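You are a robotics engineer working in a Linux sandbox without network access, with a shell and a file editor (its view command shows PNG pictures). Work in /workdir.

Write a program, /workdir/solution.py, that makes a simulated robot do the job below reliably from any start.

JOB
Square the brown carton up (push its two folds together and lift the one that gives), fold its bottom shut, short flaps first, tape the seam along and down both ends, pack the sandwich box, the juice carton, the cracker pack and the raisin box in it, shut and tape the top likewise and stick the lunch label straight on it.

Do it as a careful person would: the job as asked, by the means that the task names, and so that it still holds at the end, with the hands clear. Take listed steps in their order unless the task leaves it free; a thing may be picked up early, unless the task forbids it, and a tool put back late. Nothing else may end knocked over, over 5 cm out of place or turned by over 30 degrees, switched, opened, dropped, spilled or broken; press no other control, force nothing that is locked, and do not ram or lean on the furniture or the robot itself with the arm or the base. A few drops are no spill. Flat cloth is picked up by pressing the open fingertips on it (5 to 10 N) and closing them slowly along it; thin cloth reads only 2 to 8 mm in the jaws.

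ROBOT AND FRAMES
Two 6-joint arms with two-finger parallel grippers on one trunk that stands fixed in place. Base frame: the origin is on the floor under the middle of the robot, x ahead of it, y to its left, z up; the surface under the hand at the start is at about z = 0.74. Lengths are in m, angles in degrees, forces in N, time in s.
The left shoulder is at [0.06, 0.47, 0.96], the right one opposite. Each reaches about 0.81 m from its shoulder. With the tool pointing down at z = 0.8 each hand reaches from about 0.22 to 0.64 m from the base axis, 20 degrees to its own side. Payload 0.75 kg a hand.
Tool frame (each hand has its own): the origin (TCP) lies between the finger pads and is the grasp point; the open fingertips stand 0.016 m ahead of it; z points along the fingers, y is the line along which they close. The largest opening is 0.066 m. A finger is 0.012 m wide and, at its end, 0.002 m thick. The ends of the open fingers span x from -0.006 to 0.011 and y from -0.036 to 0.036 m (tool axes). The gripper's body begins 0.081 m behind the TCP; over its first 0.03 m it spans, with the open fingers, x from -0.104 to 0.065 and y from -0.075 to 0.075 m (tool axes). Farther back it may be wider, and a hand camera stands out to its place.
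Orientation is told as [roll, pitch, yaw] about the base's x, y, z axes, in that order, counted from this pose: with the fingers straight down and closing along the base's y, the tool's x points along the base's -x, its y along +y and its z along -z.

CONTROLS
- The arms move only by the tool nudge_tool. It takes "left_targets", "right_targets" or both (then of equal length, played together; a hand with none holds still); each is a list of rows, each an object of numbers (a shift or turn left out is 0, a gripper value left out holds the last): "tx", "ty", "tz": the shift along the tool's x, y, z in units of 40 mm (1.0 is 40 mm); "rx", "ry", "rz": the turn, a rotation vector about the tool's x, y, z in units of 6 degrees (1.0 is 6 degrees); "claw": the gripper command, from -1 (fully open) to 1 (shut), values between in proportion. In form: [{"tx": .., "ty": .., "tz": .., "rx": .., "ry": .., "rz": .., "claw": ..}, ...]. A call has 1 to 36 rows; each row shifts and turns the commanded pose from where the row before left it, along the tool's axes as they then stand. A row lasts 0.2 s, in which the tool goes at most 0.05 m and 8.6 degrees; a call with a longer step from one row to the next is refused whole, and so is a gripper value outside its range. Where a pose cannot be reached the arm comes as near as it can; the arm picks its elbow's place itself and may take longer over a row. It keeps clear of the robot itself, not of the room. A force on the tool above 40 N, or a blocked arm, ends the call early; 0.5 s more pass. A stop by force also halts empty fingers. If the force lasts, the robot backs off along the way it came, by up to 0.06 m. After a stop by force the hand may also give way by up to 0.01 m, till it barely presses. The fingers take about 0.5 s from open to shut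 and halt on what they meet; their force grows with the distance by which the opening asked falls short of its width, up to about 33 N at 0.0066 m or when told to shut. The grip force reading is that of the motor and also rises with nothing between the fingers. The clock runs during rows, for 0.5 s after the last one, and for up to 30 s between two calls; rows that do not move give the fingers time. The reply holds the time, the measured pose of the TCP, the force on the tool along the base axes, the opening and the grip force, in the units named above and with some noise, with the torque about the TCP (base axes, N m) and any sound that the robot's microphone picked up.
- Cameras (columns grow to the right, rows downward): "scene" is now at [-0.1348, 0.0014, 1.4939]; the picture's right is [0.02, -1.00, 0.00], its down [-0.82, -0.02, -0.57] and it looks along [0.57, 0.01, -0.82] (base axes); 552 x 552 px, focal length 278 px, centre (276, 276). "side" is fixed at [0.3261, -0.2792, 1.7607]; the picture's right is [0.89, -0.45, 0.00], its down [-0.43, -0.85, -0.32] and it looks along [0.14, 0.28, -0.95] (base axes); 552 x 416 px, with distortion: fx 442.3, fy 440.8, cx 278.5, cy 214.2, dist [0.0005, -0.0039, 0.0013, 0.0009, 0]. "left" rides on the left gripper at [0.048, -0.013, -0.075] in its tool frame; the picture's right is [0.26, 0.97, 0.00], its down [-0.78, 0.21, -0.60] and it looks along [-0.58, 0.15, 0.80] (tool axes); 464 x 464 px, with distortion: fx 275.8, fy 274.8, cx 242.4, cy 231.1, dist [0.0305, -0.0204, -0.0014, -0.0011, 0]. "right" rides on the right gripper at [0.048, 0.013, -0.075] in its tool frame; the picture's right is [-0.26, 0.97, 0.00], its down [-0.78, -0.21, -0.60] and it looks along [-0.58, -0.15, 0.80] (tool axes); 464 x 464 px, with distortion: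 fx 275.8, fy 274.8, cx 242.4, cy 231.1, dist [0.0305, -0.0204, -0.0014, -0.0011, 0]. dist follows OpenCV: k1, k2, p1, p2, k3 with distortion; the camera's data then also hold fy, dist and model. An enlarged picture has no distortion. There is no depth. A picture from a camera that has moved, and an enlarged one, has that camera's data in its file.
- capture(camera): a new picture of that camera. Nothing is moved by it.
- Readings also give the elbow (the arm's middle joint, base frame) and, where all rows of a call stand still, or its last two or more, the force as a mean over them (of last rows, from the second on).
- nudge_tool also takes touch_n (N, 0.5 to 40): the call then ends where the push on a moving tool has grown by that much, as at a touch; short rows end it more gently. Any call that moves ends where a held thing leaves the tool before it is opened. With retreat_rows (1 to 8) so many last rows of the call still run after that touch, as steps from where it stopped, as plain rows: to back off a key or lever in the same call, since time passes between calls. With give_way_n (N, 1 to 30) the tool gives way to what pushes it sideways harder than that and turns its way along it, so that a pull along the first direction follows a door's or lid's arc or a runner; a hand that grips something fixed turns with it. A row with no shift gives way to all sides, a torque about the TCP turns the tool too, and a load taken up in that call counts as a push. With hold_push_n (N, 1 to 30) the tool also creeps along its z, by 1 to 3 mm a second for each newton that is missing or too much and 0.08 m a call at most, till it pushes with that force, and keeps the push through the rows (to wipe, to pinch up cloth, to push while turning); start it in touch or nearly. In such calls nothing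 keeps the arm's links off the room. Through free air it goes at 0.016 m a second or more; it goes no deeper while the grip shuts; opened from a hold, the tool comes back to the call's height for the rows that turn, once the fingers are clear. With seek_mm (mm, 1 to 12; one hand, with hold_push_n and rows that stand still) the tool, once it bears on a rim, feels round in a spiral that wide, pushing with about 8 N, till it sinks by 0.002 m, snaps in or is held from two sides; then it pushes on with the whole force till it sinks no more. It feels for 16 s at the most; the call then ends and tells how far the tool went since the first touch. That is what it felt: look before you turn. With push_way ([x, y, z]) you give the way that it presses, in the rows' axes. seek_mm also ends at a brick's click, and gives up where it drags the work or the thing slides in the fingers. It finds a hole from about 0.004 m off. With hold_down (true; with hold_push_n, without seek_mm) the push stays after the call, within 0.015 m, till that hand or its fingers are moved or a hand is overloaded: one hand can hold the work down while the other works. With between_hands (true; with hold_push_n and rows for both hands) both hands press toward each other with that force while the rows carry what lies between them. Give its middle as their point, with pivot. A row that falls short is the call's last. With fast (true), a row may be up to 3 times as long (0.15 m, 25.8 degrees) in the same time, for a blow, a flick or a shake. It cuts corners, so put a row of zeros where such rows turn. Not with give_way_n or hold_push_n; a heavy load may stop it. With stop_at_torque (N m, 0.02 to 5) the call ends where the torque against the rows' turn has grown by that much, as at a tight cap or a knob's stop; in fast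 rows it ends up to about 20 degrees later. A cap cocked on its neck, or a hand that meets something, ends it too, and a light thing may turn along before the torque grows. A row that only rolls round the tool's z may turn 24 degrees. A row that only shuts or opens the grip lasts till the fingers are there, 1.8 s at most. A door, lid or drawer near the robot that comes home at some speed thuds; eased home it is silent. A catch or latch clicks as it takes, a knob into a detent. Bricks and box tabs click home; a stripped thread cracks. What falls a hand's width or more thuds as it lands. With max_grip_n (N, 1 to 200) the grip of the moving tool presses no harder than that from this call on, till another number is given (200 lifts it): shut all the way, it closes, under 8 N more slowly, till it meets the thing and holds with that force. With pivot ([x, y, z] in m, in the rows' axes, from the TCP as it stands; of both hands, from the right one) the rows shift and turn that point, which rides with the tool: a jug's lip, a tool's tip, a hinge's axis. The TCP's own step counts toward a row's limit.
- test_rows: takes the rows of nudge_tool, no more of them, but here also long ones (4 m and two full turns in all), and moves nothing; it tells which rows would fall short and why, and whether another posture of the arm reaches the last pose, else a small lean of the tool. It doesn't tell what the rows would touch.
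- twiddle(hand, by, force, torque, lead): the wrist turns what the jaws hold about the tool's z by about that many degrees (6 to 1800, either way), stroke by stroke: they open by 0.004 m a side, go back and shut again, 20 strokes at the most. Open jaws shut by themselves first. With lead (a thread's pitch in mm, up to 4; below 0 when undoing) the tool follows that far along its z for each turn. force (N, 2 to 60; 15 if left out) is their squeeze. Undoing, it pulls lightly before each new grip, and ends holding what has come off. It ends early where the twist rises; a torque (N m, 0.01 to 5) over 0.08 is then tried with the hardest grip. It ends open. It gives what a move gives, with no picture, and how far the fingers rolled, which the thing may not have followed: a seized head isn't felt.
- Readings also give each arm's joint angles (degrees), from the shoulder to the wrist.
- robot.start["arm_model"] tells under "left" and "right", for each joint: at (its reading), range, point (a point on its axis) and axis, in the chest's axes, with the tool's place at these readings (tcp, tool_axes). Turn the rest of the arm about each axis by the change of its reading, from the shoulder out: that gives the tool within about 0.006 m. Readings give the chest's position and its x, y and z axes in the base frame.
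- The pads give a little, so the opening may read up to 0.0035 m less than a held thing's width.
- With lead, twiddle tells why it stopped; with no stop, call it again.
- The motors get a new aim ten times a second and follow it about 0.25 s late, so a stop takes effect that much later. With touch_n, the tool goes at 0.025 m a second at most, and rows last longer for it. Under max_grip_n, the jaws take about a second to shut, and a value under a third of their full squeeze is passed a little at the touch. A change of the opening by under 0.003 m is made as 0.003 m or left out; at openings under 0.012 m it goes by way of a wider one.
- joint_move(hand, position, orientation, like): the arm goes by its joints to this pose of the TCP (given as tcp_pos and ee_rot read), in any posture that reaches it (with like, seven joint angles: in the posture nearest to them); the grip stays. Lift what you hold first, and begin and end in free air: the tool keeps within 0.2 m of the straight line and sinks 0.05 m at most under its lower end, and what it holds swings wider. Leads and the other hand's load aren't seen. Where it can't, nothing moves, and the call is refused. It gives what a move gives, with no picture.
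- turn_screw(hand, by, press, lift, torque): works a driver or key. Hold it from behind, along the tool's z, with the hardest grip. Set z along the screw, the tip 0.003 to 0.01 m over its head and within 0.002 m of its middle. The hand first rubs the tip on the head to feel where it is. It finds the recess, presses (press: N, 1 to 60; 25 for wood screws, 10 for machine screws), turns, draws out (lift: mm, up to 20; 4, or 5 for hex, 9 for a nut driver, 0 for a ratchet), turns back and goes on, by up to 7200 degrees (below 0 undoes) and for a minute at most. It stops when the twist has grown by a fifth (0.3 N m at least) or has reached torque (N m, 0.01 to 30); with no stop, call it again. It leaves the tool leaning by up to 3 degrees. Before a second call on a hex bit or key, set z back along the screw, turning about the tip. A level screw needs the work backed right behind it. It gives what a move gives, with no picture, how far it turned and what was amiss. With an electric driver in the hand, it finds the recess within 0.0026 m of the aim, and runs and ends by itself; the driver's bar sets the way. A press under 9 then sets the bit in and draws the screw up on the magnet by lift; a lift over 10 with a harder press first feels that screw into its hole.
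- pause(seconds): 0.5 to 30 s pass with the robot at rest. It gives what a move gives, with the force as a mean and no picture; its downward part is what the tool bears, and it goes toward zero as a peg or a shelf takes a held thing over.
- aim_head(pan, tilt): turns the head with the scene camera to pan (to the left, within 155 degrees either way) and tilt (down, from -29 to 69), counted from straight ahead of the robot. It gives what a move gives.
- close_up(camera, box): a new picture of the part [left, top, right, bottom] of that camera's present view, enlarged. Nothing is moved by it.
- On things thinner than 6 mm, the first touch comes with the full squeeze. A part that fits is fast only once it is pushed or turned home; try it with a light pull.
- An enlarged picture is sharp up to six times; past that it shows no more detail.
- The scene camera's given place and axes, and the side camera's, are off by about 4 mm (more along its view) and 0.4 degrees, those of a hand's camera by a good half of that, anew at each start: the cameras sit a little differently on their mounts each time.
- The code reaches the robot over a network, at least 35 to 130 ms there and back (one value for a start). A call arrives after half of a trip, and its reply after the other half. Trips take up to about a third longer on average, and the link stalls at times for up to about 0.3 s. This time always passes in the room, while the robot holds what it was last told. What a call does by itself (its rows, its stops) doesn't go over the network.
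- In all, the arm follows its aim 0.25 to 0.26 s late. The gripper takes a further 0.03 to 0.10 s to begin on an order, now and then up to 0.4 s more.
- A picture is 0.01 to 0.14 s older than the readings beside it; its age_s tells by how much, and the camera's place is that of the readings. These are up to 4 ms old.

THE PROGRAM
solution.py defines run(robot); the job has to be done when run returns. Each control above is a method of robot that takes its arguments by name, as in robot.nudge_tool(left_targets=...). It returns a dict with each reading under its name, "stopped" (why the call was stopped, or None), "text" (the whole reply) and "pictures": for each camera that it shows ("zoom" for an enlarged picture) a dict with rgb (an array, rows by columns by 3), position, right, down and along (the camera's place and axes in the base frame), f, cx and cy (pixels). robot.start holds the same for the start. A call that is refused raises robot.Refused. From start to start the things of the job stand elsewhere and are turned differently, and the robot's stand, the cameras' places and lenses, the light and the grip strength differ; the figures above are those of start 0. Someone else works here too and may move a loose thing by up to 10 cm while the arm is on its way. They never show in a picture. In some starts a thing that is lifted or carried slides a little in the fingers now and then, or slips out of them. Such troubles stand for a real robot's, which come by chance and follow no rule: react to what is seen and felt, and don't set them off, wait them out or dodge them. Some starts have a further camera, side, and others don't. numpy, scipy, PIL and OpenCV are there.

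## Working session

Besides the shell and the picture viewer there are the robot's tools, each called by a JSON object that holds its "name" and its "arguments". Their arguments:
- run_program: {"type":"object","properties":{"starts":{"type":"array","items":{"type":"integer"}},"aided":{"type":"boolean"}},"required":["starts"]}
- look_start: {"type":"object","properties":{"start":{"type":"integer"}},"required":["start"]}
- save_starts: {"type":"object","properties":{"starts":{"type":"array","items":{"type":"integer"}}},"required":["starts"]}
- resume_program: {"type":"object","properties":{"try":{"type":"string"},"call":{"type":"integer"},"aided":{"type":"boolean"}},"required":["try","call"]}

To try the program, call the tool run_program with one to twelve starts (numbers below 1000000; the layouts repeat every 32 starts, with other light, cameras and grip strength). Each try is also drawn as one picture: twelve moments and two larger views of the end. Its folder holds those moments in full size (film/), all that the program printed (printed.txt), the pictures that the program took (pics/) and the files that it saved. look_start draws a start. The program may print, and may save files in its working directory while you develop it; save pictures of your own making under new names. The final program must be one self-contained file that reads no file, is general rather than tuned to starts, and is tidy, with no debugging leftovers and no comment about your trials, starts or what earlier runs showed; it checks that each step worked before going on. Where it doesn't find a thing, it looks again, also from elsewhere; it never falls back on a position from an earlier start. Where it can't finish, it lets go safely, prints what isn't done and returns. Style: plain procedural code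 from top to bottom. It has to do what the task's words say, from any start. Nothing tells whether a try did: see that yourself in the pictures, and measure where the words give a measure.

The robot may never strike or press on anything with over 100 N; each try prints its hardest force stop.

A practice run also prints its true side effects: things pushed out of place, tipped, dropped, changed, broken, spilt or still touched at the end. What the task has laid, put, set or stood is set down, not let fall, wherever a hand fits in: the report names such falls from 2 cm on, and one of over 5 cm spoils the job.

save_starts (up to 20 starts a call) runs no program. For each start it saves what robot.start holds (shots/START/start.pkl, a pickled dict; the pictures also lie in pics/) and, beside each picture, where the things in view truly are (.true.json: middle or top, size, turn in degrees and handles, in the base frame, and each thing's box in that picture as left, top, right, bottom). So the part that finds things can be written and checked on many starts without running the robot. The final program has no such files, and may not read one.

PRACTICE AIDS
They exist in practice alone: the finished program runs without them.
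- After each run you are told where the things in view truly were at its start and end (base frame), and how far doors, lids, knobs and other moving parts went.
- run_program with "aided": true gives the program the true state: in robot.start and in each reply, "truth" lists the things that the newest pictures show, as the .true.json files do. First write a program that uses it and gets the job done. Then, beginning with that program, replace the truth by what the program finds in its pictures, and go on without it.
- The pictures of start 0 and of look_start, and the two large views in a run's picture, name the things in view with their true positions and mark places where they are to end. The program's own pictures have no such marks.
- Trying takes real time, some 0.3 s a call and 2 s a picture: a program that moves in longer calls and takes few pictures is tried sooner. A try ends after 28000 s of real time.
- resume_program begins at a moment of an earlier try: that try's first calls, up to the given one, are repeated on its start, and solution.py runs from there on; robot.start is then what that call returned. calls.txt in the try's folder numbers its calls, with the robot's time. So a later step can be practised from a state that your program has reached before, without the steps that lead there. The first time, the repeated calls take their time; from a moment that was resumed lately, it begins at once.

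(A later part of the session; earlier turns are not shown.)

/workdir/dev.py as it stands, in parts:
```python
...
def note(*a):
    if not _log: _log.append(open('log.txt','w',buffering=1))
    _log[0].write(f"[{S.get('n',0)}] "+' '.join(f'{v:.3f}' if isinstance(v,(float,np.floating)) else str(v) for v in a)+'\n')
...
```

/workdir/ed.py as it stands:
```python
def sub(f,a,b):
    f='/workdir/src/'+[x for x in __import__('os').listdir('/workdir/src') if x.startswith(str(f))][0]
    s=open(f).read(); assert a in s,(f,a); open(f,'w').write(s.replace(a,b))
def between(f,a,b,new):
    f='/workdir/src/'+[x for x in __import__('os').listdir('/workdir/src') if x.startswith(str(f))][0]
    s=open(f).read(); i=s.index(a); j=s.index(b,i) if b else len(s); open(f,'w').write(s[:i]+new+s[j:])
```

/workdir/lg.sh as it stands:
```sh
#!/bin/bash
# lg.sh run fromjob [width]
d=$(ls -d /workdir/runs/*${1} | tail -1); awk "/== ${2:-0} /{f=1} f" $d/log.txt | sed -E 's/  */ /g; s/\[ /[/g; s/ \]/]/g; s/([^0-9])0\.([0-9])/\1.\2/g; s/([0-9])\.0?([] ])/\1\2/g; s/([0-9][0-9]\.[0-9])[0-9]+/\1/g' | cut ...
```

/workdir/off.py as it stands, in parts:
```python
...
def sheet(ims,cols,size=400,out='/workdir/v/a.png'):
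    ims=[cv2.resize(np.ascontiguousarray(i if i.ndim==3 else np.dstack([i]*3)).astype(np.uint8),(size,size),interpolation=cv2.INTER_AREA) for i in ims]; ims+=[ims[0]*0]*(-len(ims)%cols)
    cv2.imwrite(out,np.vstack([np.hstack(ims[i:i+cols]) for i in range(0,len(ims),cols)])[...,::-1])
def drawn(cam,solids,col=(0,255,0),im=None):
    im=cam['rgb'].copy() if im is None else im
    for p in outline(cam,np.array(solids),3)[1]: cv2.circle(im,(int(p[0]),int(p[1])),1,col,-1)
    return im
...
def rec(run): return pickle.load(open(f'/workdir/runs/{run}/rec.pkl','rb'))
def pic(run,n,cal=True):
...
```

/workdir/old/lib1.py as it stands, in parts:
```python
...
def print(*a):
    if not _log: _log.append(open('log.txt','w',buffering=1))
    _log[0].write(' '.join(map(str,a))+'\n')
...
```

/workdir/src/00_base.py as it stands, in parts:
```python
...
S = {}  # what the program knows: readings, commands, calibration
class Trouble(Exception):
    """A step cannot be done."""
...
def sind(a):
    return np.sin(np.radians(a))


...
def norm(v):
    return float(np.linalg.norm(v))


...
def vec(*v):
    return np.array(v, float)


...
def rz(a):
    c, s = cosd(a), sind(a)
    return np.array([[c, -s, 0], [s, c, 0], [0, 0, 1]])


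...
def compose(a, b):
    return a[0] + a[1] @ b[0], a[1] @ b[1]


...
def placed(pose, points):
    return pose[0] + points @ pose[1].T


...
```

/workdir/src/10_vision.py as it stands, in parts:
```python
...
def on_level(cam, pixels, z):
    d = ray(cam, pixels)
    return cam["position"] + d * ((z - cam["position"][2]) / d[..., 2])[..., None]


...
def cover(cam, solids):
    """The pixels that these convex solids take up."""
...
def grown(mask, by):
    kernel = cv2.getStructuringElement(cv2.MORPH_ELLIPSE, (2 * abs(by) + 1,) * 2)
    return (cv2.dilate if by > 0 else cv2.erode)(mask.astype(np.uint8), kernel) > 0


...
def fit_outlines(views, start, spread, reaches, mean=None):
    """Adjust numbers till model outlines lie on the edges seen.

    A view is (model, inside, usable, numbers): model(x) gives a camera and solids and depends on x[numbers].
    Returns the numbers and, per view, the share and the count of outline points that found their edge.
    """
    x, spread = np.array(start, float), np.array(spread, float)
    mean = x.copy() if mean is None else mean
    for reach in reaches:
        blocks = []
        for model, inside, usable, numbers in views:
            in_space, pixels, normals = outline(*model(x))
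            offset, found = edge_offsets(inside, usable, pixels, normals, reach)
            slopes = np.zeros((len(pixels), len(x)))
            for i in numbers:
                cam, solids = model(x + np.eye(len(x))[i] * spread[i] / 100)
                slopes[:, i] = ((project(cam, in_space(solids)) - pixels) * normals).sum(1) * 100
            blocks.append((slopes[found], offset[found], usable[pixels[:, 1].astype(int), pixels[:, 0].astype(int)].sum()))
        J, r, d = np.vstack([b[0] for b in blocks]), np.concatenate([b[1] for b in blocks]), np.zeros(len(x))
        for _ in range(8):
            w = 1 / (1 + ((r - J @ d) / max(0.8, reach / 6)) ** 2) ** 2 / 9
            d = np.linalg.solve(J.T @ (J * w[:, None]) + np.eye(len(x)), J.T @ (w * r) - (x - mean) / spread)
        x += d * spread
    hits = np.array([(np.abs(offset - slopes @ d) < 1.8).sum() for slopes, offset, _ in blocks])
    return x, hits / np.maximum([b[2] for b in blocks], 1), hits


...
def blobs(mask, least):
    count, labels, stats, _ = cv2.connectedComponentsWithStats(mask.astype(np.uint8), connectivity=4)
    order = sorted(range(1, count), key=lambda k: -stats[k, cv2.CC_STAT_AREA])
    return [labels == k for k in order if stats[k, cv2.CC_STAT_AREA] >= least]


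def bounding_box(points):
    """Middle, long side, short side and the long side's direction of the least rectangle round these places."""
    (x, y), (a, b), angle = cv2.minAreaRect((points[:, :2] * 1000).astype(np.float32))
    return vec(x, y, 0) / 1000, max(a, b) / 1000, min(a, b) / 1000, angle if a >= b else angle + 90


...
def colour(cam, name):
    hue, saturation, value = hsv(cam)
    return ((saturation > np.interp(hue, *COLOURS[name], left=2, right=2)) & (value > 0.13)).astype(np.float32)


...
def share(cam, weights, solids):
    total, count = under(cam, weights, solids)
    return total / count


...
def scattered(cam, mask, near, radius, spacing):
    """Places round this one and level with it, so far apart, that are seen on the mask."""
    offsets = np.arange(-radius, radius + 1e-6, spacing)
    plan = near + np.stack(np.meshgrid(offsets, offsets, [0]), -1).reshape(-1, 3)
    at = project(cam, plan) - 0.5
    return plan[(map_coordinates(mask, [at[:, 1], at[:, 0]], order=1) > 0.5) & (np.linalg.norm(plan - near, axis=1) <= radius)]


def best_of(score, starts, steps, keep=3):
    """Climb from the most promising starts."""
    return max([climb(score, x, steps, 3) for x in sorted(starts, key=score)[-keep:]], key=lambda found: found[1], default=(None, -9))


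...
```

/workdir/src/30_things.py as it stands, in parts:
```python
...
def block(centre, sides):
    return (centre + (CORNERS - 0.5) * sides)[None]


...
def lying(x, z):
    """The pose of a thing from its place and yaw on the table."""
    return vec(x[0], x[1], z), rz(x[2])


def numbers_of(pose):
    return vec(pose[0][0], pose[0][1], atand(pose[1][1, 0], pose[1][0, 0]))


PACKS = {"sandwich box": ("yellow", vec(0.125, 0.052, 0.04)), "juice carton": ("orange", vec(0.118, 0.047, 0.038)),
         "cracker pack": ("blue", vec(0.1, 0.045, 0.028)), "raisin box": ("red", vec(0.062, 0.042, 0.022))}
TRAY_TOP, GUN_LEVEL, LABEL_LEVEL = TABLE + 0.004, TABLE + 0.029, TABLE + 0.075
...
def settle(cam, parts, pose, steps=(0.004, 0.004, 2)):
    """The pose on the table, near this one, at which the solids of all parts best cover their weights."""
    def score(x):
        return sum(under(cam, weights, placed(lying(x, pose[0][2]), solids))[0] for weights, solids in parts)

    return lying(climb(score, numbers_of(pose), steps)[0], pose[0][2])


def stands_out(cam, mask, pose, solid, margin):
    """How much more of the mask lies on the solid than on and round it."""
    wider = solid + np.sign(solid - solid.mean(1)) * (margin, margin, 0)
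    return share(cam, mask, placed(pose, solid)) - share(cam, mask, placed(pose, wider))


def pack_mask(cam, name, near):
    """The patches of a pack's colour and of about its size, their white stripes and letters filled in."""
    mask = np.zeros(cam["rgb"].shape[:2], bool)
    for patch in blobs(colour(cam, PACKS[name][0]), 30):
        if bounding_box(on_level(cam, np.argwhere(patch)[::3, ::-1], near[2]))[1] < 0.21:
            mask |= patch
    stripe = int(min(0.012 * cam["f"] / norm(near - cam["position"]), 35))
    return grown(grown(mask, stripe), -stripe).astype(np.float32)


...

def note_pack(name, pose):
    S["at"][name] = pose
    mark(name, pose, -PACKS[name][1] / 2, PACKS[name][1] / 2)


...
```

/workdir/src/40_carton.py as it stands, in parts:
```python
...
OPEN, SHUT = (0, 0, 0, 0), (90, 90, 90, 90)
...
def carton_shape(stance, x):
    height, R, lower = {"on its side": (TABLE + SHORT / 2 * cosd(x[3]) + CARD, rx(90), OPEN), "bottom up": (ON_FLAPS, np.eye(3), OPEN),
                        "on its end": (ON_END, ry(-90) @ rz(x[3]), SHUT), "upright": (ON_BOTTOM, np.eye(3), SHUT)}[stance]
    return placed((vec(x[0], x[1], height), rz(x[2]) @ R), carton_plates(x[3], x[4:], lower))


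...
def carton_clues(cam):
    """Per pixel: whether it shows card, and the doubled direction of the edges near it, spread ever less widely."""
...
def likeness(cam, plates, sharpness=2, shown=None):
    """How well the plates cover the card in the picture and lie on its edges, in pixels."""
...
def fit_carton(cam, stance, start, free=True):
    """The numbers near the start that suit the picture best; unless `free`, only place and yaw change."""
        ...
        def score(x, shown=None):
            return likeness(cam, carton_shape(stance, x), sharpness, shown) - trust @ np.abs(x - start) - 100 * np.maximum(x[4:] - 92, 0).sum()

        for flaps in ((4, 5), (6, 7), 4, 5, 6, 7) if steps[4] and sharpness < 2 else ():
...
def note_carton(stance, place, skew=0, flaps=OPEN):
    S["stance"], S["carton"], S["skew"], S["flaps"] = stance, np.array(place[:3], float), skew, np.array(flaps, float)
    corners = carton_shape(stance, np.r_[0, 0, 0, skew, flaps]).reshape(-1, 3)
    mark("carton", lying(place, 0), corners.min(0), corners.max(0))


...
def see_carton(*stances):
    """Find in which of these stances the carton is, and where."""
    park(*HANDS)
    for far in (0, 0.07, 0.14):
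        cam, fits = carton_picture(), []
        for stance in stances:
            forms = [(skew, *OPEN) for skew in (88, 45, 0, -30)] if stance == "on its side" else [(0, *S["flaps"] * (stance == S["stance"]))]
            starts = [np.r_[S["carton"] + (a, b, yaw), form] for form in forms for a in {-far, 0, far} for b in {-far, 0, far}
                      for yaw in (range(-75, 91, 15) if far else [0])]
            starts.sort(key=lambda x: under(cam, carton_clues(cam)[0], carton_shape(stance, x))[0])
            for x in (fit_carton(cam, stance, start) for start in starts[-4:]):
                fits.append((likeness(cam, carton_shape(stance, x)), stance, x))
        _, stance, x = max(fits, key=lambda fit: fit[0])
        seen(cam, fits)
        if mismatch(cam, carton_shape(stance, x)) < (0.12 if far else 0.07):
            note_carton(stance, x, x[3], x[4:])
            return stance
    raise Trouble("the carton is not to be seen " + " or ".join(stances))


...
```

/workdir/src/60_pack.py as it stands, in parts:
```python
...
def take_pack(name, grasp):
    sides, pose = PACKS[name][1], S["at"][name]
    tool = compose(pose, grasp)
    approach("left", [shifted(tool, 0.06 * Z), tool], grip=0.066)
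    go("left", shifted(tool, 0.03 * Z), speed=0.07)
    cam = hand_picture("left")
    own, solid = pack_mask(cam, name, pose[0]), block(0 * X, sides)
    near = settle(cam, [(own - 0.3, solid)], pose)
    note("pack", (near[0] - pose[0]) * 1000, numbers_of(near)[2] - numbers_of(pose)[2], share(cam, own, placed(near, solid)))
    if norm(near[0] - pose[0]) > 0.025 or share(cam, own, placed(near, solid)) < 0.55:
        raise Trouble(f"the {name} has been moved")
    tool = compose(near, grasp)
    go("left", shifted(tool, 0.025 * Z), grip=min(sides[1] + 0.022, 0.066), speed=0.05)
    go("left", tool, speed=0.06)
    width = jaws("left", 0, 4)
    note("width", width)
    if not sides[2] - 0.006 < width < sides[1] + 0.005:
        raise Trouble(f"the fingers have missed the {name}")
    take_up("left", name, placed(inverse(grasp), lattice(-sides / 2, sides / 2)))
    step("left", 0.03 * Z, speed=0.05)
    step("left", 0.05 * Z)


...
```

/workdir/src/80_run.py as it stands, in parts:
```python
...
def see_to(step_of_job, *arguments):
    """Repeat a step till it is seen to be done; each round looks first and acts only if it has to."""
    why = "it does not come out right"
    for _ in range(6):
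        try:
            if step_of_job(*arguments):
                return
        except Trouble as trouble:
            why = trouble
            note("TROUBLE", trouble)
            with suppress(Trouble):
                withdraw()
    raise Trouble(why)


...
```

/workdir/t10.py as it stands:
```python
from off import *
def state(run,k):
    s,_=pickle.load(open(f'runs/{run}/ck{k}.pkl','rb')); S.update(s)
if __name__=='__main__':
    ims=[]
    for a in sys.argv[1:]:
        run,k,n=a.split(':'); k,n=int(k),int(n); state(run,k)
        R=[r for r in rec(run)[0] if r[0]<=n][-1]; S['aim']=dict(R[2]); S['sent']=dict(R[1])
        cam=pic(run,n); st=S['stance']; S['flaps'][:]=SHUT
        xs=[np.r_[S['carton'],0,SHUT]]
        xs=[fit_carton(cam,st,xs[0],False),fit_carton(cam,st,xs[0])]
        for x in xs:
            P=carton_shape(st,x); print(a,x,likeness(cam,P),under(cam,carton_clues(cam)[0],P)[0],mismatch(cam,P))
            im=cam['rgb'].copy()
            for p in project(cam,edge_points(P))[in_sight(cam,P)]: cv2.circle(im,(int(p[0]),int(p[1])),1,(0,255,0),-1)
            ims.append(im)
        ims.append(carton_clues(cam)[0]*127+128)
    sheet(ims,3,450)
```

```bash
cd /workdir && ./lg.sh 078_start2 1 170 | sed -n 8,26p;  python3 -c "
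from t10 import *
ims=[]
r='078_start2'; ks=sorted(rec(r)[1]); state(r,10)
for n in [k for k in ks if 336<k<344][-2:]:
    cam=pic(r,n); ims.append(drawn(cam,placed(S['at']['juice carton'],block(0*X,PACKS['juice carton'][1])))); print(n,cam['T'].get('juice carton',{}).get('centre'),S['at']['juice carton'][0])
ims.append(pack_mask(cam,'juice carton',S['at']['juice carton'][0])*255)
r='078_start14'; state(r,1)
cam=pic(r,99); ims.append(drawn(cam,carton_shape('on its side',[.319,-.11,-95,-15,0,0,0,0])))
ims.append(pic(r,103)['rgb']); ims.append(carton_clues(cam)[0]*127+128)
sheet(ims,3,480)
"
```

```text
[71] r p[.303 -.153 .771] d[-1.5 -3 2.5] a.5 F[-3.7 -6 23.7] w.0655 q[54 25 118 -6 27 23]
[76] seen on its side [.33 -.052] [-92 89 0 0 0 0] .000 | m[.326 -.053 .746] y-93 t0 rw=2
[79] here [.327 -.052 -92.7 .12] 17.5
[79] place [.325 -.055 -91.5 .085] 4.570
[83] confirm [2 0 0] 262
[85] table 2.700 [-6.5 9.7 19.9]
[87] table 2.000 [-10.1 -9.6 23.8]
[89] l p[.334 .135 .76] d[.8 1.5 -.2] a.3 F[-4.3 5.1 2.7] w.0 q[46 28 118 32 15 15]
[89] r p[.319 -.209 .778] d[.4 -1.4 -.1] a.1 F[-3.9 -5 3.1] w.066 q[38 19 134 71 14 -21]
[104] seen on its side [.324 -.122] [-93 -16 0 0 0 0] .050 | m[.318 -.103 .819] y-93 t0 rw=90
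[104] place [.005] .070
[108] confirm [-6 -48 -16] 13532
[108] TROUBLE the carton has been moved
[115] seen on its side [.321 -.151] [-90 14 0 0 0 0] .010 | m[.319 -.153 .817] y-90 t0 rtf=1 rw=76
[115] place [.07] 4.010
[119] confirm [-2 0 0] 110
[121] table 2.600 [-3.2 7.4 11.1]
[123] l p[.319 -.018 .768] d[.6 1.5 .2] a.2 F[-4.8 6.6 4.2] w.0 q[58 40 99 62 11 2]
[123] r p[.321 -.256 .916] d[.5 -1.3 -.6] a.3 F[-4.4 -2.9 .3] w.066 q[30 -8 132 27 40 16]
340 [0.388, 0.276, 0.763] [0.3923 0.277  0.763 ]
343 [0.388, 0.276, 0.763] [0.3923 0.277  0.763 ]
```

View /workdir/v/a.png

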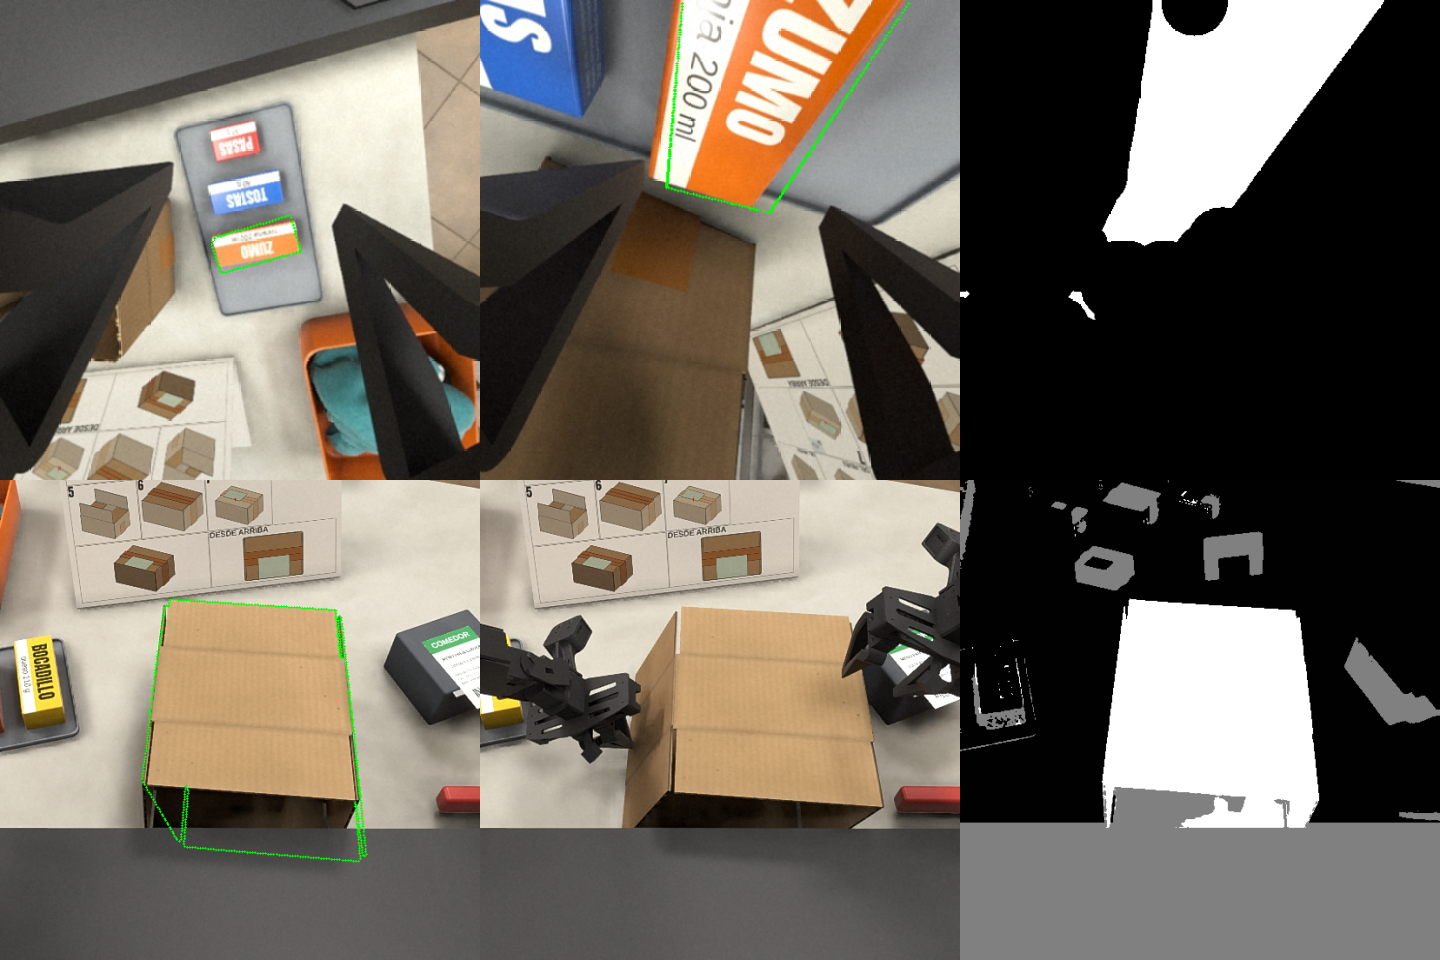

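```bash
cd /workdir && sed -n 1,125p src/45_square.py; cat > t12.py <<'E'
from t10 import *
import re
for d in sorted(glob.glob('runs/0[67][8]_start*')):
    run=d.split('/')[1]
    try: L=open(d+'/log.txt').read().split('\n'); R0=rec(run)
    except Exception: continue
    for l in L:
        m=re.match(r'\[(\d+)\] seen on its side \[ *(\S+) +(\S+?) *\] \[ *(\S+) +(\S+).*[rl]w=(\d+)',l)
        if m and int(m.group(6))>20:
            n=int(m.group(1)); state(run,1); x,y,yaw,sk=map(float,m.groups()[1:5])
            R=[r for r in R0[0] if r[0]<=n][-1]; S['aim']=dict(R[2]); cam=pic(run,n); out=[]
            if n in S.setdefault('got'+run,[]): continue
            for s in (-24,-16,-8,0,8,16,24):
                p=vec(x,y,0)+rz(yaw)@X*0.076*(sind(sk)-sind(s))
                f=fit_carton(cam,'on its side',np.r_[p[:2],yaw,s,OPEN],False); out.append(likeness(cam,carton_shape('on its side',f)))
            print(run[1:3],run[9:],n,y,'fit',sk,'true',90-int(m.group(6)),(np.array(out)-max(out)).round().astype(int))
E
python3 t12.py
```

```text
# ---------------------------------------------- squaring up and turning over

OUTER_TIP = vec(0.002, -0.033, 0.016)


def on_flat(hand, flat, across, azimuth):
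    """The open fingertips on the flat carton."""
    point, way = vec(-0.13, across, 0.01) if hand == "left" else vec(0.09, across, 0.013), flat[2] + 90 + azimuth
    return tip_at(placed(lying(flat, TABLE), point), axes(heading(way, 12), y=heading(way + 90)))


def drag_way(flat, goal, bulge):
    return [flat + (goal - flat) * t + np.r_[bulge, 0] * sind(180 * t) for t in np.linspace(0, 1, 9)]


def drag_flat(flat, goal):
    def cost(bulge):
        way = drag_way(flat, goal, bulge)[1:-1]
        room = sum(crowding(ground, 0.025, ("carton", "gun handle")) + crowding(ground) / 30 for ground in (footprint(x, FLAT) for x in way))
        return room + lack(min(x[0] for x in way) - S["edge"], 0.05) + 2000 * bulge @ bulge

    places, ways = drag_way(flat, goal, best_place(cost, vec(0, 0), (0.015, 0.015))), {}
    for h in HANDS:
        holds = [(across, SIDE[h] * azimuth) for across in (-0.02, 0, 0.02, 0.05) for azimuth in (50, 25, 0, 75)]
        ways[h] = min(([on_flat(h, x, *hold) for x in places] for hold in holds), key=lambda way: strain(h, way[::2]))
        approach(h, [shifted(ways[h][0], 0.06 * Z)] + ways[h], grip=0.066)
    move(*[shifted(way[0], 0.012 * Z) for way in ways.values()])
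    confirm_carton()
    move(*[way[0] for way in ways.values()], speed=0.04, push={h: -6 * Z for h in HANDS}, least=3)
    st()
    move(*ways.values(), speed=0.05)
    move(*[shifted(way[-1], 0.07 * Z) for way in ways.values()], push={h: 0 * Z for h in HANDS})


def leaning(lean):
    return axes(vec(sind(lean), 0.15, -cosd(lean)), x=-Y)


def slid(angle, slide):
    """How far the bottom wall has been pushed to the right when the short walls are at this angle."""
    return np.interp(angle, slide[1:], (0, slide[0]))


def at_left_fold(flat, slide, angle, gap=0.0):
    point = vec(-0.18 + slid(angle, slide) - gap, 0, np.interp(angle, (14, 32, 60), (0.002, 0.007, 0.012)))
    return compose(lying(flat, TABLE), tip_at(point, leaning(np.interp(angle, (15, 50, 88), (20, 22, 43)))))


def at_right_fold(flat, slide, angle, gap=0.0, lean=-24):
    point = vec(0.03 + slid(angle, slide) + SHORT * cosd(angle) + gap, 0, np.interp(angle, (14, 40), (0.002, CARD)) + SHORT * sind(angle))
    return compose(lying(flat, TABLE), (point - leaning(lean) @ OUTER_TIP, leaning(lean)))


def squaring_ways(flat, slide, first=2):
    angles = np.linspace(first, 88, 4)
    return {"left": [at_left_fold(flat, slide, first, 0.015)] + [at_left_fold(flat, slide, a) for a in angles],
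            "right": [at_right_fold(flat, slide, first, 0.015)] + [at_right_fold(flat, slide, a) for a in angles]
            + [at_right_fold(flat, slide, a, lean=-18) for a in (110, 134)]}


def moved_along(x, by):
    return x[:3] + np.r_[by * heading(x[2])[:2], 0]


def squaring_cost(x):
    flat, slide = x[:3], (x[3], 32, 80)
    room = 2 * crowding(footprint(flat, FLAT), 0.03)
    support = 10 * lack(placed(lying(flat, TABLE), np.array([(-0.18, -0.05, 0), (0.18, -0.05, 0)]))[:, 0].min() - S["edge"], 0.005)
    tube = lying(moved_along(flat, x[3] - SHORT / 2), ON_SIDE)
    clamps = {h: [compose(tube, clamping(h, FIRST_ROLL, gap)) for gap in (0, 0.02)] for h in HANDS}
    return room + support + strains(squaring_ways(flat, slide)) + strains(clamps) + 10 * lack(0.14 - x[3], 0)


def feel_table(hand, pose):
    """Touch the table under this pose with a fingertip; returns how much higher it lies than thought."""
    down = (TABLE - placed(pose, S["point"][hand])[2]) * Z
    go(hand, shifted(pose, down + 0.008 * Z), speed=0.04)
    check_free(hand, 0.006)
    go(hand, shifted(pose, down - 0.002 * Z), speed=0.02)
    higher = placed(pose_of(hand), S["point"][hand])[2] - TABLE
    note("table", round(1000 * higher, 1), force_on(hand))
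    return np.clip(higher + 0.0005, -0.003, 0.006) * Z


def push_folds(flat, first, distance):
    """Push the folds together till the right one rises, lift it, and bend the walls on till they stay square."""
    slide, u = (distance, max(first, 32), max(first + 10, 80)), heading(flat[2])
    S["point"]["right"] = OUTER_TIP
    ways = squaring_ways(flat, slide, first)
    for h, way in ways.items():
        approach(h, [shifted(way[0], 0.08 * Z)] + way, grip=0 if h == "left" else 0.066)
    move(*[shifted(way[0], 0.018 * Z) for way in ways.values()], speed=0.08)
    confirm_carton()
    lift = {h: feel_table(h, way[0]) if h == "left" or first < 5 else 0 * Z for h, way in ways.items()}
    reach = max((way[0][0] - shoulder(h))[0] * norm((way[0][0] - shoulder(h))[:2]) for h, way in ways.items())
    firm = min(20, 3.2 / reach)  # a farther arm gives way more

    def left(angle, gap=0.0):
        return shifted(at_left_fold(flat, slide, angle, gap), lift["left"])

    def right(angle, gap=0.0, lean=-24):
        return shifted(at_right_fold(flat, slide, angle, gap, lean), lift["right"])

    move(left(first, 0.015), right(first, 0.015), speed=0.05)
    move(left(first), right(first), speed=0.03)
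    st()
    for angles, squeeze, press, options in (((2,), firm, 0, dict(least=8, rest=3)), ((6, 14), firm, 0, dict(speed=0.03, rest=2)),
                                            ((20, 26, 32), 6, 3, dict(speed=0.06)), ((42, 52, 62, 72, 80, 88), 2, 4, dict(speed=0.06))):
        angles = [a for a in angles if a >= first]
        if angles:
            move([left(a) for a in angles], [right(a) for a in angles], push={"left": squeeze * u, "right": -squeeze * u - press * Z}, **options)
            watch(angles[-1])
    go("right", right(88, lean=-18), push=-1.5 * u - 9 * Z, least=3)
    go("left", shifted(left(88, 0.02), 0.01 * Z), push=0 * Z)
    step("left", 0.15 * Z - 0.05 * u)
    note_carton("on its side", moved_along(flat, distance - SHORT / 2))
    park("left")
    arc = [right(a, lean=-18) for a in np.linspace(88, 134, 7)]
    go("right", arc[1:], push=-u - 5 * Z, speed=0.07)
    call("pause", seconds=20)
    watch("over")
    go("right", arc[-2::-1], push=-4 * Z, speed=0.07)
    step("right", 0.02 * Z, push=0 * Z)
68 10 97 -0.126 fit 0.0 true 0 [ -7494  -2007   -581      0  -2776  -8392 -14104]
68 10 98 -0.125 fit 1.0 true 0 [ -7658  -2190   -643      0  -2929  -8319 -14256]
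68 11 98 -0.104 fit 1.0 true 0 [ -9475  -5242   -811      0  -1590  -5749 -11731]
68 11 99 -0.104 fit 0.0 true 0 [ -9489  -5043   -805      0  -1540  -5629 -11290]
68 15 98 -0.022 fit -2.0 true -1 [-5896 -1860   -30     0  -562 -4353 -9062]
68 15 99 -0.022 fit -2.0 true -1 [-5711 -2009  -246     0  -536 -4140 -8632]
68 2 104 -0.102 fit 0.0 true 0 [ -3162   -441   -544      0  -3278  -7477 -11771]
68 2 105 -0.102 fit 0.0 true 0 [ -3042   -382   -716      0  -3492  -7576 -11859]
68 3 111 -0.004 fit -4.0 true -2 [-12563  -7368  -1383      0  -1760  -5326 -11572]
68 3 112 -0.002 fit -2.0 true -2 [-12831  -7556  -1372      0  -1847  -5180 -11488]
68 5 97 -0.149 fit 1.0 true 1 [ -6313  -3870  -2044      0  -4618  -8905 -13746]
68 5 98 -0.149 fit 1.0 true 1 [ -6412  -3842  -2015      0  -4614  -8847 -13733]
78 10 97 -0.126 fit 0.0 true 0 [ -7688  -1887   -856      0  -3454  -8816 -14746]
78 10 98 -0.126 fit 0.0 true 0 [ -7853  -1839   -852      0  -3526  -8642 -14857]
78 14 99 -0.11 fit -15.0 true 0 [ -5219   -494   -468      0  -2206  -6057 -10467]
78 14 110 -0.139 fit 20.0 true 19 [-7039 -8360 -8423 -8261 -4383     0 -1408]
78 14 130 -0.12 fit -16.0 true -2 [ -5055      0   -584   -697  -3038  -6974 -11393]
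78 14 141 -0.15 fit 17.0 true 17 [-8265 -9022 -8969 -8468 -4607     0 -4016]
78 2 104 -0.122 fit -16.0 true 0 [ -3125      0   -409    -74  -2861  -6947 -11324]
78 2 115 -0.151 fit 14.0 true 14 [ -8187 -10107  -8565  -6321  -2157      0  -4235]
78 2 135 -0.167 fit -3.0 true -2 [ -3283  -2060  -1085      0  -3480  -7159 -11123]
78 2 136 -0.167 fit -3.0 true -2 [ -3145  -2050  -1062      0  -3400  -7225 -11188]
78 5 97 -0.148 fit 0.0 true 1 [ -7905  -4001  -2310      0  -5558  -9771 -14838]
78 5 98 -0.148 fit 0.0 true 1 [ -7818  -3864  -2053      0  -5299  -9629 -14657]
78 8 98 -0.111 fit 0.0 true 0 [-10712  -4852  -2106      0  -2988  -8364 -14470]
78 8 99 -0.111 fit 0.0 true 0 [-10519  -4729  -2060      0  -2892  -8250 -14302]
78 9 101 -0.092 fit 0.0 true -1 [ -4852  -1254   -210      0  -1902  -5971 -10223]
78 9 102 -0.094 fit -2.0 true -1 [ -4734  -1238   -150      0  -1780  -5914 -10390]
```

```bash
cd /workdir && sed -n 125,280p src/45_square.py; cat src/20_flat.py
```

```text
    step("right", 0.02 * Z, push=0 * Z)
    S["point"]["right"] = 0.016 * Z
    step("right", 0.06 * Z + 0.08 * u)


def square_up():
    see_carton("on its side")
    if abs(S["skew"]) < 7:
        return True
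    if S["skew"] > 82:
        note_carton("on its side", find_flat_carton()[0], 88)
    x, angle = S["carton"], 90 - S["skew"]
    if angle > 2:
        flat, first = moved_along(x, SHORT / 2 * (1 - cosd(angle))), min(angle, 75)
        slide = best_place(lambda s: strains(squaring_ways(flat, (s[0], first, first + 10), first)), vec(0), (0.02,))[0]
        return push_folds(flat, first, np.clip(slide, 0, 0.13))
    look_for_gun()
    here = min((np.r_[x, slide] for slide in np.arange(0.13, 0, -0.01)), key=lambda place: squaring_cost(place) + 10 * abs(place[3] - 0.12))
    note("here", here, squaring_cost(here))
    there = best_place(squaring_cost, vec(max(0.39, S["edge"] + 0.08), 0.02, -90, 0.12), (0.02, 0.02, 6, 0.02))
    apart = norm((here - there)[:3] * (1, 1, 0.003))
    if apart > 0.06 or (apart > 0.012 and squaring_cost(here) > squaring_cost(there) + 1 + 10 * S["done"].count("drag")):
        drag_flat(x, there[:3])
        S["done"].append("drag")
        note_carton("on its side", there, 88)
    else:
        push_folds(x, 2, here[3])


# Half the distance between the clamped walls, the place held on them, the height of the origin while it rolls,
# and how far the hands lean back at first.
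FIRST_ROLL, SECOND_ROLL = (END, vec(0, -0.012, 0.038), TABLE + 0.165, 45), (FLANK, vec(0, -0.02, 0.02), TABLE + 0.183, 25)


def clamping(hand, roll, gap=0.0):
    """The open fingertips on a wall, in axes whose x runs from the left hand to the right one."""
    s, up = -SIDE[hand], rx(roll[3]) @ Z
    return tip_at(roll[1] - s * (roll[0] + gap) * X, axes(s * cosd(9) * X - sind(9) * up, x=-up))


def clamp_ways(frames, roll):
    """The hands' ways as they close in on the carton, take it through these frames and draw back."""
    gaps = [0.015] + [0] * len(frames) + [0.02]
    return {h: [compose(frame, clamping(h, roll, gap)) for frame, gap in zip(frames[:1] + frames + frames[-1:], gaps)] for h in HANDS}


def rolled(start, end, roll):
    """The frames of a carton that is lifted, has its near side turned up and is set down."""
    frames = [start]
    for t in np.linspace(0, 1, 7):
        p, R = blend(start, end, t)
        frames.append((vec(p[0], p[1], roll[2]), R @ rx(-90 * t)))
    return frames + [(end[0] - 0.004 * Z, end[1] @ rx(-90))]


def carry_carton(frames, roll):
    ways, a, b = clamp_ways(frames, roll), frames[0][1][:, 0], frames[-1][1][:, 0]
    for h in HANDS:
        approach(h, [shifted(ways[h][0], 0.1 * Z + 0.01 * SIDE[h] * a)] + ways[h], grip=0.066)
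    move(*[way[0] for way in ways.values()])
    confirm_carton()
    move(*[way[1] for way in ways.values()], speed=0.04)
    move(*[way[1] for way in ways.values()], push={"left": 10 * a, "right": -10 * a}, least=3)
    watch("clamped")
    move(*[way[2:-2] for way in ways.values()], speed=0.08, push={"left": 10 * b, "right": -10 * b})
    watch("rolled")
    move(*[way[-2] for way in ways.values()], speed=0.05)
    watch("set down")
    move(*[way[-1] for way in ways.values()], push={h: 0 * Z for h in HANDS}, speed=0.06)
    move(*[shifted(ways[h][-1], 0.13 * Z + 0.02 * SIDE[h] * b) for h in HANDS])


def stand_bottom_up():
    if see_carton("on its side", "bottom up") == "bottom up":
        return True
    if abs(S["skew"]) > 12:
        square_up()
        return False
    start = lying(moved_along(S["carton"], FIRST_ROLL[1][2] * sind(S["skew"])), ON_SIDE)

    def cost(x):
        carton = lying(x, ON_FLAPS)
        return cramped(x, 0.08) + strains(clamp_ways(rolled(start, carton, FIRST_ROLL), FIRST_ROLL)) + strains(creasing_ways(carton, 140)) + strain("right", [compose(carton, NEAR_FLAP[1])])

    goal = best_place(cost, vec(max(0.365, S["edge"] + 0.085), -0.01, -90), (0.02, 0.02, 6))
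    carry_carton(rolled(start, lying(goal, ON_FLAPS), FIRST_ROLL), FIRST_ROLL)
    note_carton("bottom up", goal)


LEFT_FLAP = tip_at(vec(0, 0.077, 0.0925), axes(-cosd(30) * Z - sind(30) * X, x=-X))
NEAR_FLAP = [tip_at(vec(0.01, -0.077, 0.096), axes(-cosd(lean) * Z - sind(lean) * X, x=X)) for lean in (11, 24)]


def righting_way(x, goal):
    """The left hand's way as it takes the carton by a long flap from lying on its end to standing upright."""
    corners, way = slab(vec(-END, -FLANK, -LID), 2 * END * X, 2 * FLANK * Y, (LID + TIP) * Z), []
    for t in np.linspace(0, 1, 9):
        p, R = blend(compose(lying(x, ON_END), TOWARD_ROBOT), lying(goal + (0, 0, 180), ON_BOTTOM), t)
        way.append(compose((vec(p[0], p[1], TABLE - (corners @ R[2]).min() + 0.012 * abs(sind(180 * t)) ** 0.5), R), LEFT_FLAP))
    return [compose(way[0], (-0.06 * Z, np.eye(3)))] + way


def packing_place():
    return vec(max(0.36, S["edge"] + 0.085), 0, -105)


def lay_on_end():
    if see_carton("bottom up", "on its end") == "on its end":
        return True
    start = lying((*S["carton"][:2], wrap(S["carton"][2] + 20, 180) - 110), ON_FLAPS)

    def cost(x):
        ways = clamp_ways(rolled(start, lying(x - (0, 0, 90), ON_END), SECOND_ROLL), SECOND_ROLL)
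        return cramped(x - (0.03, 0, 0), 0.06) + strains(ways) + strain("left", righting_way(x, packing_place())[:5])

    goal = best_place(cost, vec(max(0.425, S["edge"] + 0.11), 0, -10), (0.02, 0.02, 6))
    carry_carton(rolled(start, lying(goal - (0, 0, 90), ON_END), SECOND_ROLL), SECOND_ROLL)
    note_carton("on its end", goal)


def stand_upright():
    if see_carton("on its end", "upright") == "upright":
        return True
    x = S["carton"]

    def cost(goal):
        carton = lying(goal, ON_BOTTOM)
        mark("carton", carton, (-END, -FLANK, 0), (END, FLANK, TIP))
        packing = sum(strain("left", stowing_way(lying(goal + (0, 0, 180), ON_BOTTOM), name)[::2])
                      + min(easiest_grasp(name, S["at"][name])[0], 25) for name in PACKS)
        return cramped(goal, 0.07) + strain("left", righting_way(x, goal)) + packing + strains(creasing_ways(carton, 130)) + strain("right", [compose(carton, NEAR_FLAP[1])])

    goal = best_place(cost, packing_place(), (0.02, 0.02, 6))
    note_carton("on its end", x, S["skew"], S["flaps"])
    way = righting_way(x, goal)
    approach("left", way, grip=0.05)
    pinch_flap("left", way[1])
    go("left", way[2:], speed=0.08, spin=25)
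    watch("righted")
    note_carton("upright", goal)
    jaws("left", 0.03)
    step("left", 0.07 * Z)


def pinch_flap(hand, grasp):
    go(hand, compose(grasp, (-0.045 * Z, np.eye(3))))
    confirm_carton()
    go(hand, grasp, speed=0.07)
    jaws(hand, 0, 4)
    note("flap", width_of(hand))


# ------------------------------------------- the flat carton and calibration

LONG, SHORT, HIGH, FLAP, CARD = 0.21, 0.15, 0.101, 0.0755, 0.004
TIP = HIGH / 2 + FLAP
FLAT = (0.18, TIP)  # half the sides of the flat carton


def flat_solids(x, y, yaw):
    """The walls and flaps of the flat carton; yaw runs from its left fold to its right one."""
    short, long, left, solids = SHORT * vec(cosd(2), 0, sind(2)), LONG * X, vec(-0.18, 0, CARD), []
    for start, along, half in ((-0.18 * X, long, TIP), (0.03 * X, short, TIP - CARD), (left, short, TIP - CARD), (left + short, long, TIP)):
        solids.append(slab(start - HIGH / 2 * Y, along, HIGH * Y, CARD * Z))
        solids.append(slab(start + 0.003 * unit(along) - half * Y, along - 0.006 * unit(along), 2 * half * Y, CARD * Z))
    return np.array(solids) @ rz(yaw).T + vec(x, y, TABLE)


def rough_flat_carton(cam):
    """The flat carton as the largest even brown rectangle on the table."""
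    plan, places = plan_view(cam, vec(0.42, -0.03), (0.32, 0.42), TABLE + 0.01, 0.003)
    warm, red, light = shades(plan)
    bright = light > 0.75 * np.percentile(light, 90)
    table = np.percentile(warm[bright], 25)
    best = None
    for step_up in (0.04, 0.07, 0.1):
        brown = (warm > table + step_up) & (red < 0.72 * warm + 0.02) & (light > 0.5 * np.percentile(light, 90))
        brown = grown(grown(grown(brown, 2), -14), 12)
        for blob in blobs(brown, 3000)[:2]:
            middle, a, b, angle = bounding_box(places[blob])
            miss = abs(a - 0.357) + abs(b - 0.252)
            if best is None or miss < best[0]:
                best = miss, vec(middle[0], middle[1], wrap(angle + 90, 180) - 90)
    return best[1] if best and best[0] < 0.14 else None


def find_flat_carton():
    for _ in range(3):
        raw = raw_head_picture(vec(0.42, -0.03, TABLE), 0.36)
        cam = remounted(raw, S["head"])
        guess = rough_flat_carton(cam)
        if guess is not None:
            view = (lambda x: (cam, flat_solids(*x)), *card_colour(cam, flat_solids(*guess)), range(3))
            x, agreement, _ = fit_outlines([view], guess, (0.03, 0.03, 10), (30, 20, 10, 5, 3))
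            if agreement[0] > 0.3:
                return x, raw
        park(*HANDS)
    raise Trouble("the flat carton is not to be seen")


def calibration_poses(hand, middle):
    """Well-spread postures of the wrist from which the hand's camera has the whole carton in view."""
    s = SIDE[hand]
    sight = vec(-0.44, -0.19 * s, 0.88)
    options = []
    for azimuth in range(-180, 180, 30):
        for tilt in (15, 35, 50):
            way = heading(bearing(hand, middle) + azimuth, tilt)
            for roll in range(0, 360, 45):
                R = axes(way, x=Z + 0.01 * X) @ rz(roll) @ axes(sight, x=X).T
                pose = (middle - 0.4 * way - R @ LENS, R)
                if 0.2 < pose[0][0] < 0.5 and pose[0][2] > 0.92 and s * pose[0][1] < 0.1 and R[2, 2] < 0.1:
                    options += [(q, pose) for q in postures(hand, pose, 8) if abs(q[3]) < 100 and abs(q[4]) > 20 and q[2] > 40]
    chosen = []
    for wish in ((0, 80, 0), (70, 60, 90), (-20, 60, 140), (-70, 50, -30), (0, 45, -120), (40, -45, 60)):
        chosen.append(min(options, key=lambda o: norm((o[0][3:] - wish) * (1, 1.3, 0.6))))
    return chosen


def calibrate():
    """Find the offsets of the joints and of the cameras by looking at the flat carton with all of them."""
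    park(*HANDS)
    aim_head(0, 50)
    flat, raw = find_flat_carton()
    shots = {}
    for hand in HANDS + HANDS:
        if hand in shots:
            continue
        pictures = []
        for q, pose in calibration_poses(hand, vec(flat[0], flat[1], TABLE)):
            travel(hand, q)
            pictures.append(raw_hand_picture(hand))
        park(hand)
        before, (flat, raw) = flat, find_flat_carton()
        if norm((flat - before) * (1, 1, 0.003)) < 0.004:
            shots[hand] = (flat, raw, pictures)
    if len(shots) < 2:
        raise Trouble("the carton does not lie still")
    solve_calibration(shots)


def solve_calibration(shots):
    spread = np.r_[[0.004] * 3, [0.4] * 3, np.tile(np.r_[0.02, 0.02, 3, 1, 0.5, 0.5, 3, 1.5, 3, [0.0023] * 3, [0.25] * 3], 2)]
    start, views = np.zeros(36), []
    for k, (hand, (flat, raw, pictures)) in zip((6, 21), shots.items()):
        start[k:k + 3] = flat
        solids = flat_solids(*flat)
        views.append((lambda x, k=k, raw=raw: (remounted(raw, x[:6]), flat_solids(*x[k:k + 3])),
                      *card_colour(raw, solids), [*range(6), *range(k, k + 3)]))
        for p in pictures:
            views.append((lambda x, k=k, p=p: (hand_camera(p, x[k + 3:k + 9], x[k + 9:k + 15]), flat_solids(*x[k:k + 3])),
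                          *card_colour(p, solids), range(k, k + 15)))
    x, agreement, _ = fit_outlines(views, start, spread, (40, 30, 18, 10, 5, 3, 3))
    if np.median(agreement) < 0.5:
        raise Trouble("the cameras do not agree about the carton")
    S["head"] = x[:6]
    for k, hand in zip((6, 21), shots):
        S["offset"][hand], S["mount"][hand] = x[k + 3:k + 9], x[k + 9:k + 15]
        S["aim"][hand] = S["aim"][hand] + S["offset"][hand]
    note_carton("on its side", x[21:24], 88)
    note("calibrated", np.median(agreement))
```

```bash
cd /workdir && cat > _e.py <<'E'
from ed import *
sub(40,"for skew in (88, 45, 0, -30)]","for skew in (88, 45, 0)]")
sub(40,'''            return likeness(cam, carton_shape(stance, x), sharpness, shown) - trust @ np.abs(x - start) - 100 * np.maximum(x[4:] - 92, 0).sum()
''','''            overbent = np.maximum(np.r_[-4 - x[3], x[4:] - 92], 0).sum()
            return likeness(cam, carton_shape(stance, x), sharpness, shown) - trust @ np.abs(x - start) - 120 * overbent
''')
between(30,'def pack_mask','def note_pack','''def pack_weights(cam, name, near):
    """Above zero on the patches of a pack's colour and of about its size, stripes and letters filled in; zero on the carton."""
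    carton = grown(cover(cam, S["carton solids"]), 4)
    mask = np.zeros_like(carton)
    for patch in blobs(colour(cam, PACKS[name][0]) * ~carton, 30):
        if bounding_box(on_level(cam, np.argwhere(patch)[::3, ::-1], near[2]))[1] < 0.21:
            mask |= patch
    stripe = int(min(0.012 * cam["f"] / norm(near - cam["position"]), 35))
    return (grown(grown(mask, stripe), -stripe) - np.float32(0.3)) * ~carton


def find_pack(cam, name, near, radius):
    solid = block(0 * X, PACKS[name][1])
    near = vec(near[0], near[1], TRAY_TOP + PACKS[name][1][2] / 2)
    weights = pack_weights(cam, name, near)
    own = (weights > 0).astype(np.float32)
    starts = [vec(p[0], p[1], yaw) for p in scattered(cam, own, near, radius, 0.014) for yaw in range(0, 180, 30)]
    x, score = best_of(lambda x: stands_out(cam, own, lying(x, near[2]), solid, 0.018), starts, (0.008, 0.008, 8))
    pose = settle(cam, [(weights, solid)], lying(x, near[2])) if score > 0.25 else None
    return pose if pose and share(cam, own, placed(pose, solid)) > 0.6 else None


''')
sub(40,'''    corners = carton_shape(stance, np.r_[0, 0, 0, skew, flaps]).reshape(-1, 3)
''','''    S["carton solids"] = carton_shape(stance, np.r_[place[:3], skew, flaps])
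    corners = carton_shape(stance, np.r_[0, 0, 0, skew, flaps]).reshape(-1, 3)
''')
between(60,'    own, solid = pack_mask','    tool = compose(near, grasp)','''    weights, solid = pack_weights(cam, name, pose[0]), block(0 * X, sides)
    near = settle(cam, [(weights, solid)], pose)
    note("pack", (near[0] - pose[0]) * 1000, numbers_of(near)[2] - numbers_of(pose)[2], share(cam, weights, placed(near, solid)))
    if norm(near[0] - pose[0]) > 0.025 or share(cam, weights, placed(near, solid)) < 0.25:
        raise Trouble(f"the {name} has been moved")
''')
sub(80,"for _ in range(6):","for _ in range(8):")
E
python3 _e.py; grep -n "pack_mask" src/*.py *.py | grep -v "^solution" | head; cat > t13.py <<'E'
from t10 import *
import re
errs=[]
for d in sorted(glob.glob('runs/0[67][8]_start*')):
    run=d.split('/')[1]
    try: L=open(d+'/log.txt').read().split('\n'); R0=rec(run)
    except Exception: continue
    out=[]; k=None
    for l in L:
        m=re.match(r'\[(\d+)\] == (\d+) pack (\w+ \w+)',l)
        if m: k=int(m.group(2)); name=m.group(3); first=True; heads=[]
        m=re.match(r'\[(\d+)\] seen upright \[ *(\S+) +(\S+?) *\] \[ *(\S+)',l)
        if m and k: x=[float(v) for v in m.groups()[1:]]
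        m=re.match(r'\[(\d+)\] grasps',l)
        if m and k: n0=int(m.group(1))
        m=re.match(r'\[(\d+)\] pack \[',l)
        if m and k and first:
            first=False; n=int(m.group(1)); state(run,k); note_carton('upright',x); cam=pic(run,n0); T=vec(*cam['T'][name]['centre']); pose=find_pack(cam,name,T,0.03)
            if pose is None: out.append(f'{name[0]} none'); continue
            cam=pic(run,n); w=pack_weights(cam,name,pose[0]); solid=block(0*X,PACKS[name][1]); near=settle(cam,[(w,solid)],pose)
            e=lambda p: (((p[0]-T)@p[1])[:2]*1000).round().astype(int)
            out.append(f"{name[0]}{'h' if n0-1 in R0[1] else 'H'} {e(pose)} {e(near)} {share(cam,w,placed(near,solid)):.2f}")
    print(run[1:3],run[9:],re.sub(' +',' ',' | '.join(out)).replace('[ ','['))
E
python3 t13.py; ./lg.sh 078_start5 10 150 | sed -n 1,22p;  ./lg.sh 078_start10 10 150 | sed -n 1,40p | grep -B3 -A9 TROUBLE
```

```text
_e.py:7:between(30,'def pack_mask','def note_pack','''def pack_weights(cam, name, near):
_e.py:34:between(60,'    own, solid = pack_mask','    tool = compose(near, grasp)','''    weights, solid = pack_weights(cam, name, pose[0]), block(0 * X, sides)
drylib.py:33:gun_parts=label_parts=colour=pack_mask=lambda *a:np.zeros(1)
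68 10 sh [6 6] [2 4] 0.64 | jh [7 5] [4 3] 0.69 | ch [6 3] [4 3] 0.69 | rH [5 2] [5 2] 0.00
68 11 sh [-1 -6] [-3 -4] 0.68 | jh [-3 -4] [-3 -4] 0.00 | ch [-2 -4] [-2 -4] 0.00 | rh [-1 -4] [1 -2] 0.66
68 15 sh [0 -10] [1 -5] 0.51 | jh [-2 -8] [-7 -5] 0.39 | ch [-1 -7] [-5 -5] 0.39 | rh [-2 -8] [4 -5] 0.65
68 2 
68 3 sh [-1 -3] [1 -2] 0.69 | jh [1 1] [-2 -1] 0.69 | ch [0 2] [-4 -1] 0.69 | rh [0 2] [-1 2] 0.38
68 5 sh [-2 2] [-2 4] 0.62 | jh [-3 4] [-4 2] 0.52 | ch [-2 3] [-2 3] 0.00 | rh [-2 4] [1 3] 0.67
78 10 sh [6 5] [2 4] 0.64 | jh [6 5] [3 3] 0.69 | ch [6 2] [5 3] 0.69 | rH [-2 -4] [-2 -4] 0.00
78 14 
78 2 sh [2 -3] [2 1] 0.53 | jH [2 -4] [2 -1] 0.63
78 5 sh [-1 2] [-3 2] 0.65 | jh [-3 3] [-4 2] 0.53 | ch [-1 4] [-1 4] 0.00 | rh [-2 3] [0 3] 0.67
78 8 sh [1 -4] [1 -1] 0.69 | jh [0 -2] [2 0] 0.68 | ch [1 -2] [1 0] 0.67 | rh [1 -3] [2 -1] 0.66
78 9 sh [-6 -4] [-5 -3] 0.64 | jh [6 4] [3 5] 0.69 | ch [7 6] [3 5] 0.69 | rh [8 6] [5 5] 0.69
[296] == 10 pack juice carton t=628 cpu=38
[297] seen upright [.285 .024] [87 -2 1 2 2 0] .030 | m[.288 .025 .792] y-93 t90 lw=88 rw=88
[298] inside juice carton .001
[299] grasps .890
[302] pack [.5 -2.25 0] 1.250 .829
[305] width .047
[309] confirm [0 0 0] 0
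[311] l p[.32 -.026 .807] d[2.3 -.5 2.5] a.6 F[-2.2 6.3 5.5] w.0466 q[69 38 93 -50 28 115]
[315] seen upright [.285 .024] [87 -2 1 2 2 -1] .030 | m[.288 .025 .792] y-93 t90 lw=88 rw=88
[316] inside juice carton .508
[316] == 11 pack cracker pack t=661 cpu=40
[317] seen upright [.285 .024] [87 -2 1 2 2 -1] .020 | m[.288 .025 .792] y-93 t90 lw=88 rw=88
[318] inside cracker pack .000
[319] grasps .895
[322] pack [1 .5 0] -.125 .821
[325] width .043
[329] confirm [0 0 0] 0
[331] l p[.319 .021 .79] d[.9 -.9 2.9] a.4 F[.6 -2.7 4.5] w.0433 q[70 40 90 -42 45 98]
[335] seen upright [.285 .024] [87 -2 1 2 2 -1] .030 | m[.288 .025 .792] y-93 t90 btf=-1 lw=88 rw=88
[336] inside cracker pack .248
[336] == 12 pack raisin box t=696 cpu=42
[337] seen upright [.285 .024] [87 -2 1 2 2 -1] .030 | m[.288 .025 .792] y-93 t90 btf=-1 lw=88 rw=88
[349] pack [-3 0 0] 356.8 .932
[352] width .041
[353] STOP stopped in row 3 (left hand): the held thing left the tool; the commanded pose is now the measured one
[353] TROUBLE a hand was stopped: stopped in row 3 (left hand): the held thing left the tool; the commanded pose is now the 
[362] seen upright [.396 .055] [70 -4 0 1 -1 -2] .020 | m[.397 .054 .796] y-109 t94 ltf=1 lw=88
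[363] inside raisin box .000
[364] grasps .025
[367] pack [-4.5 -1 0] -.500 .933
[370] width .041
[374] confirm [0 0 0] 0
```

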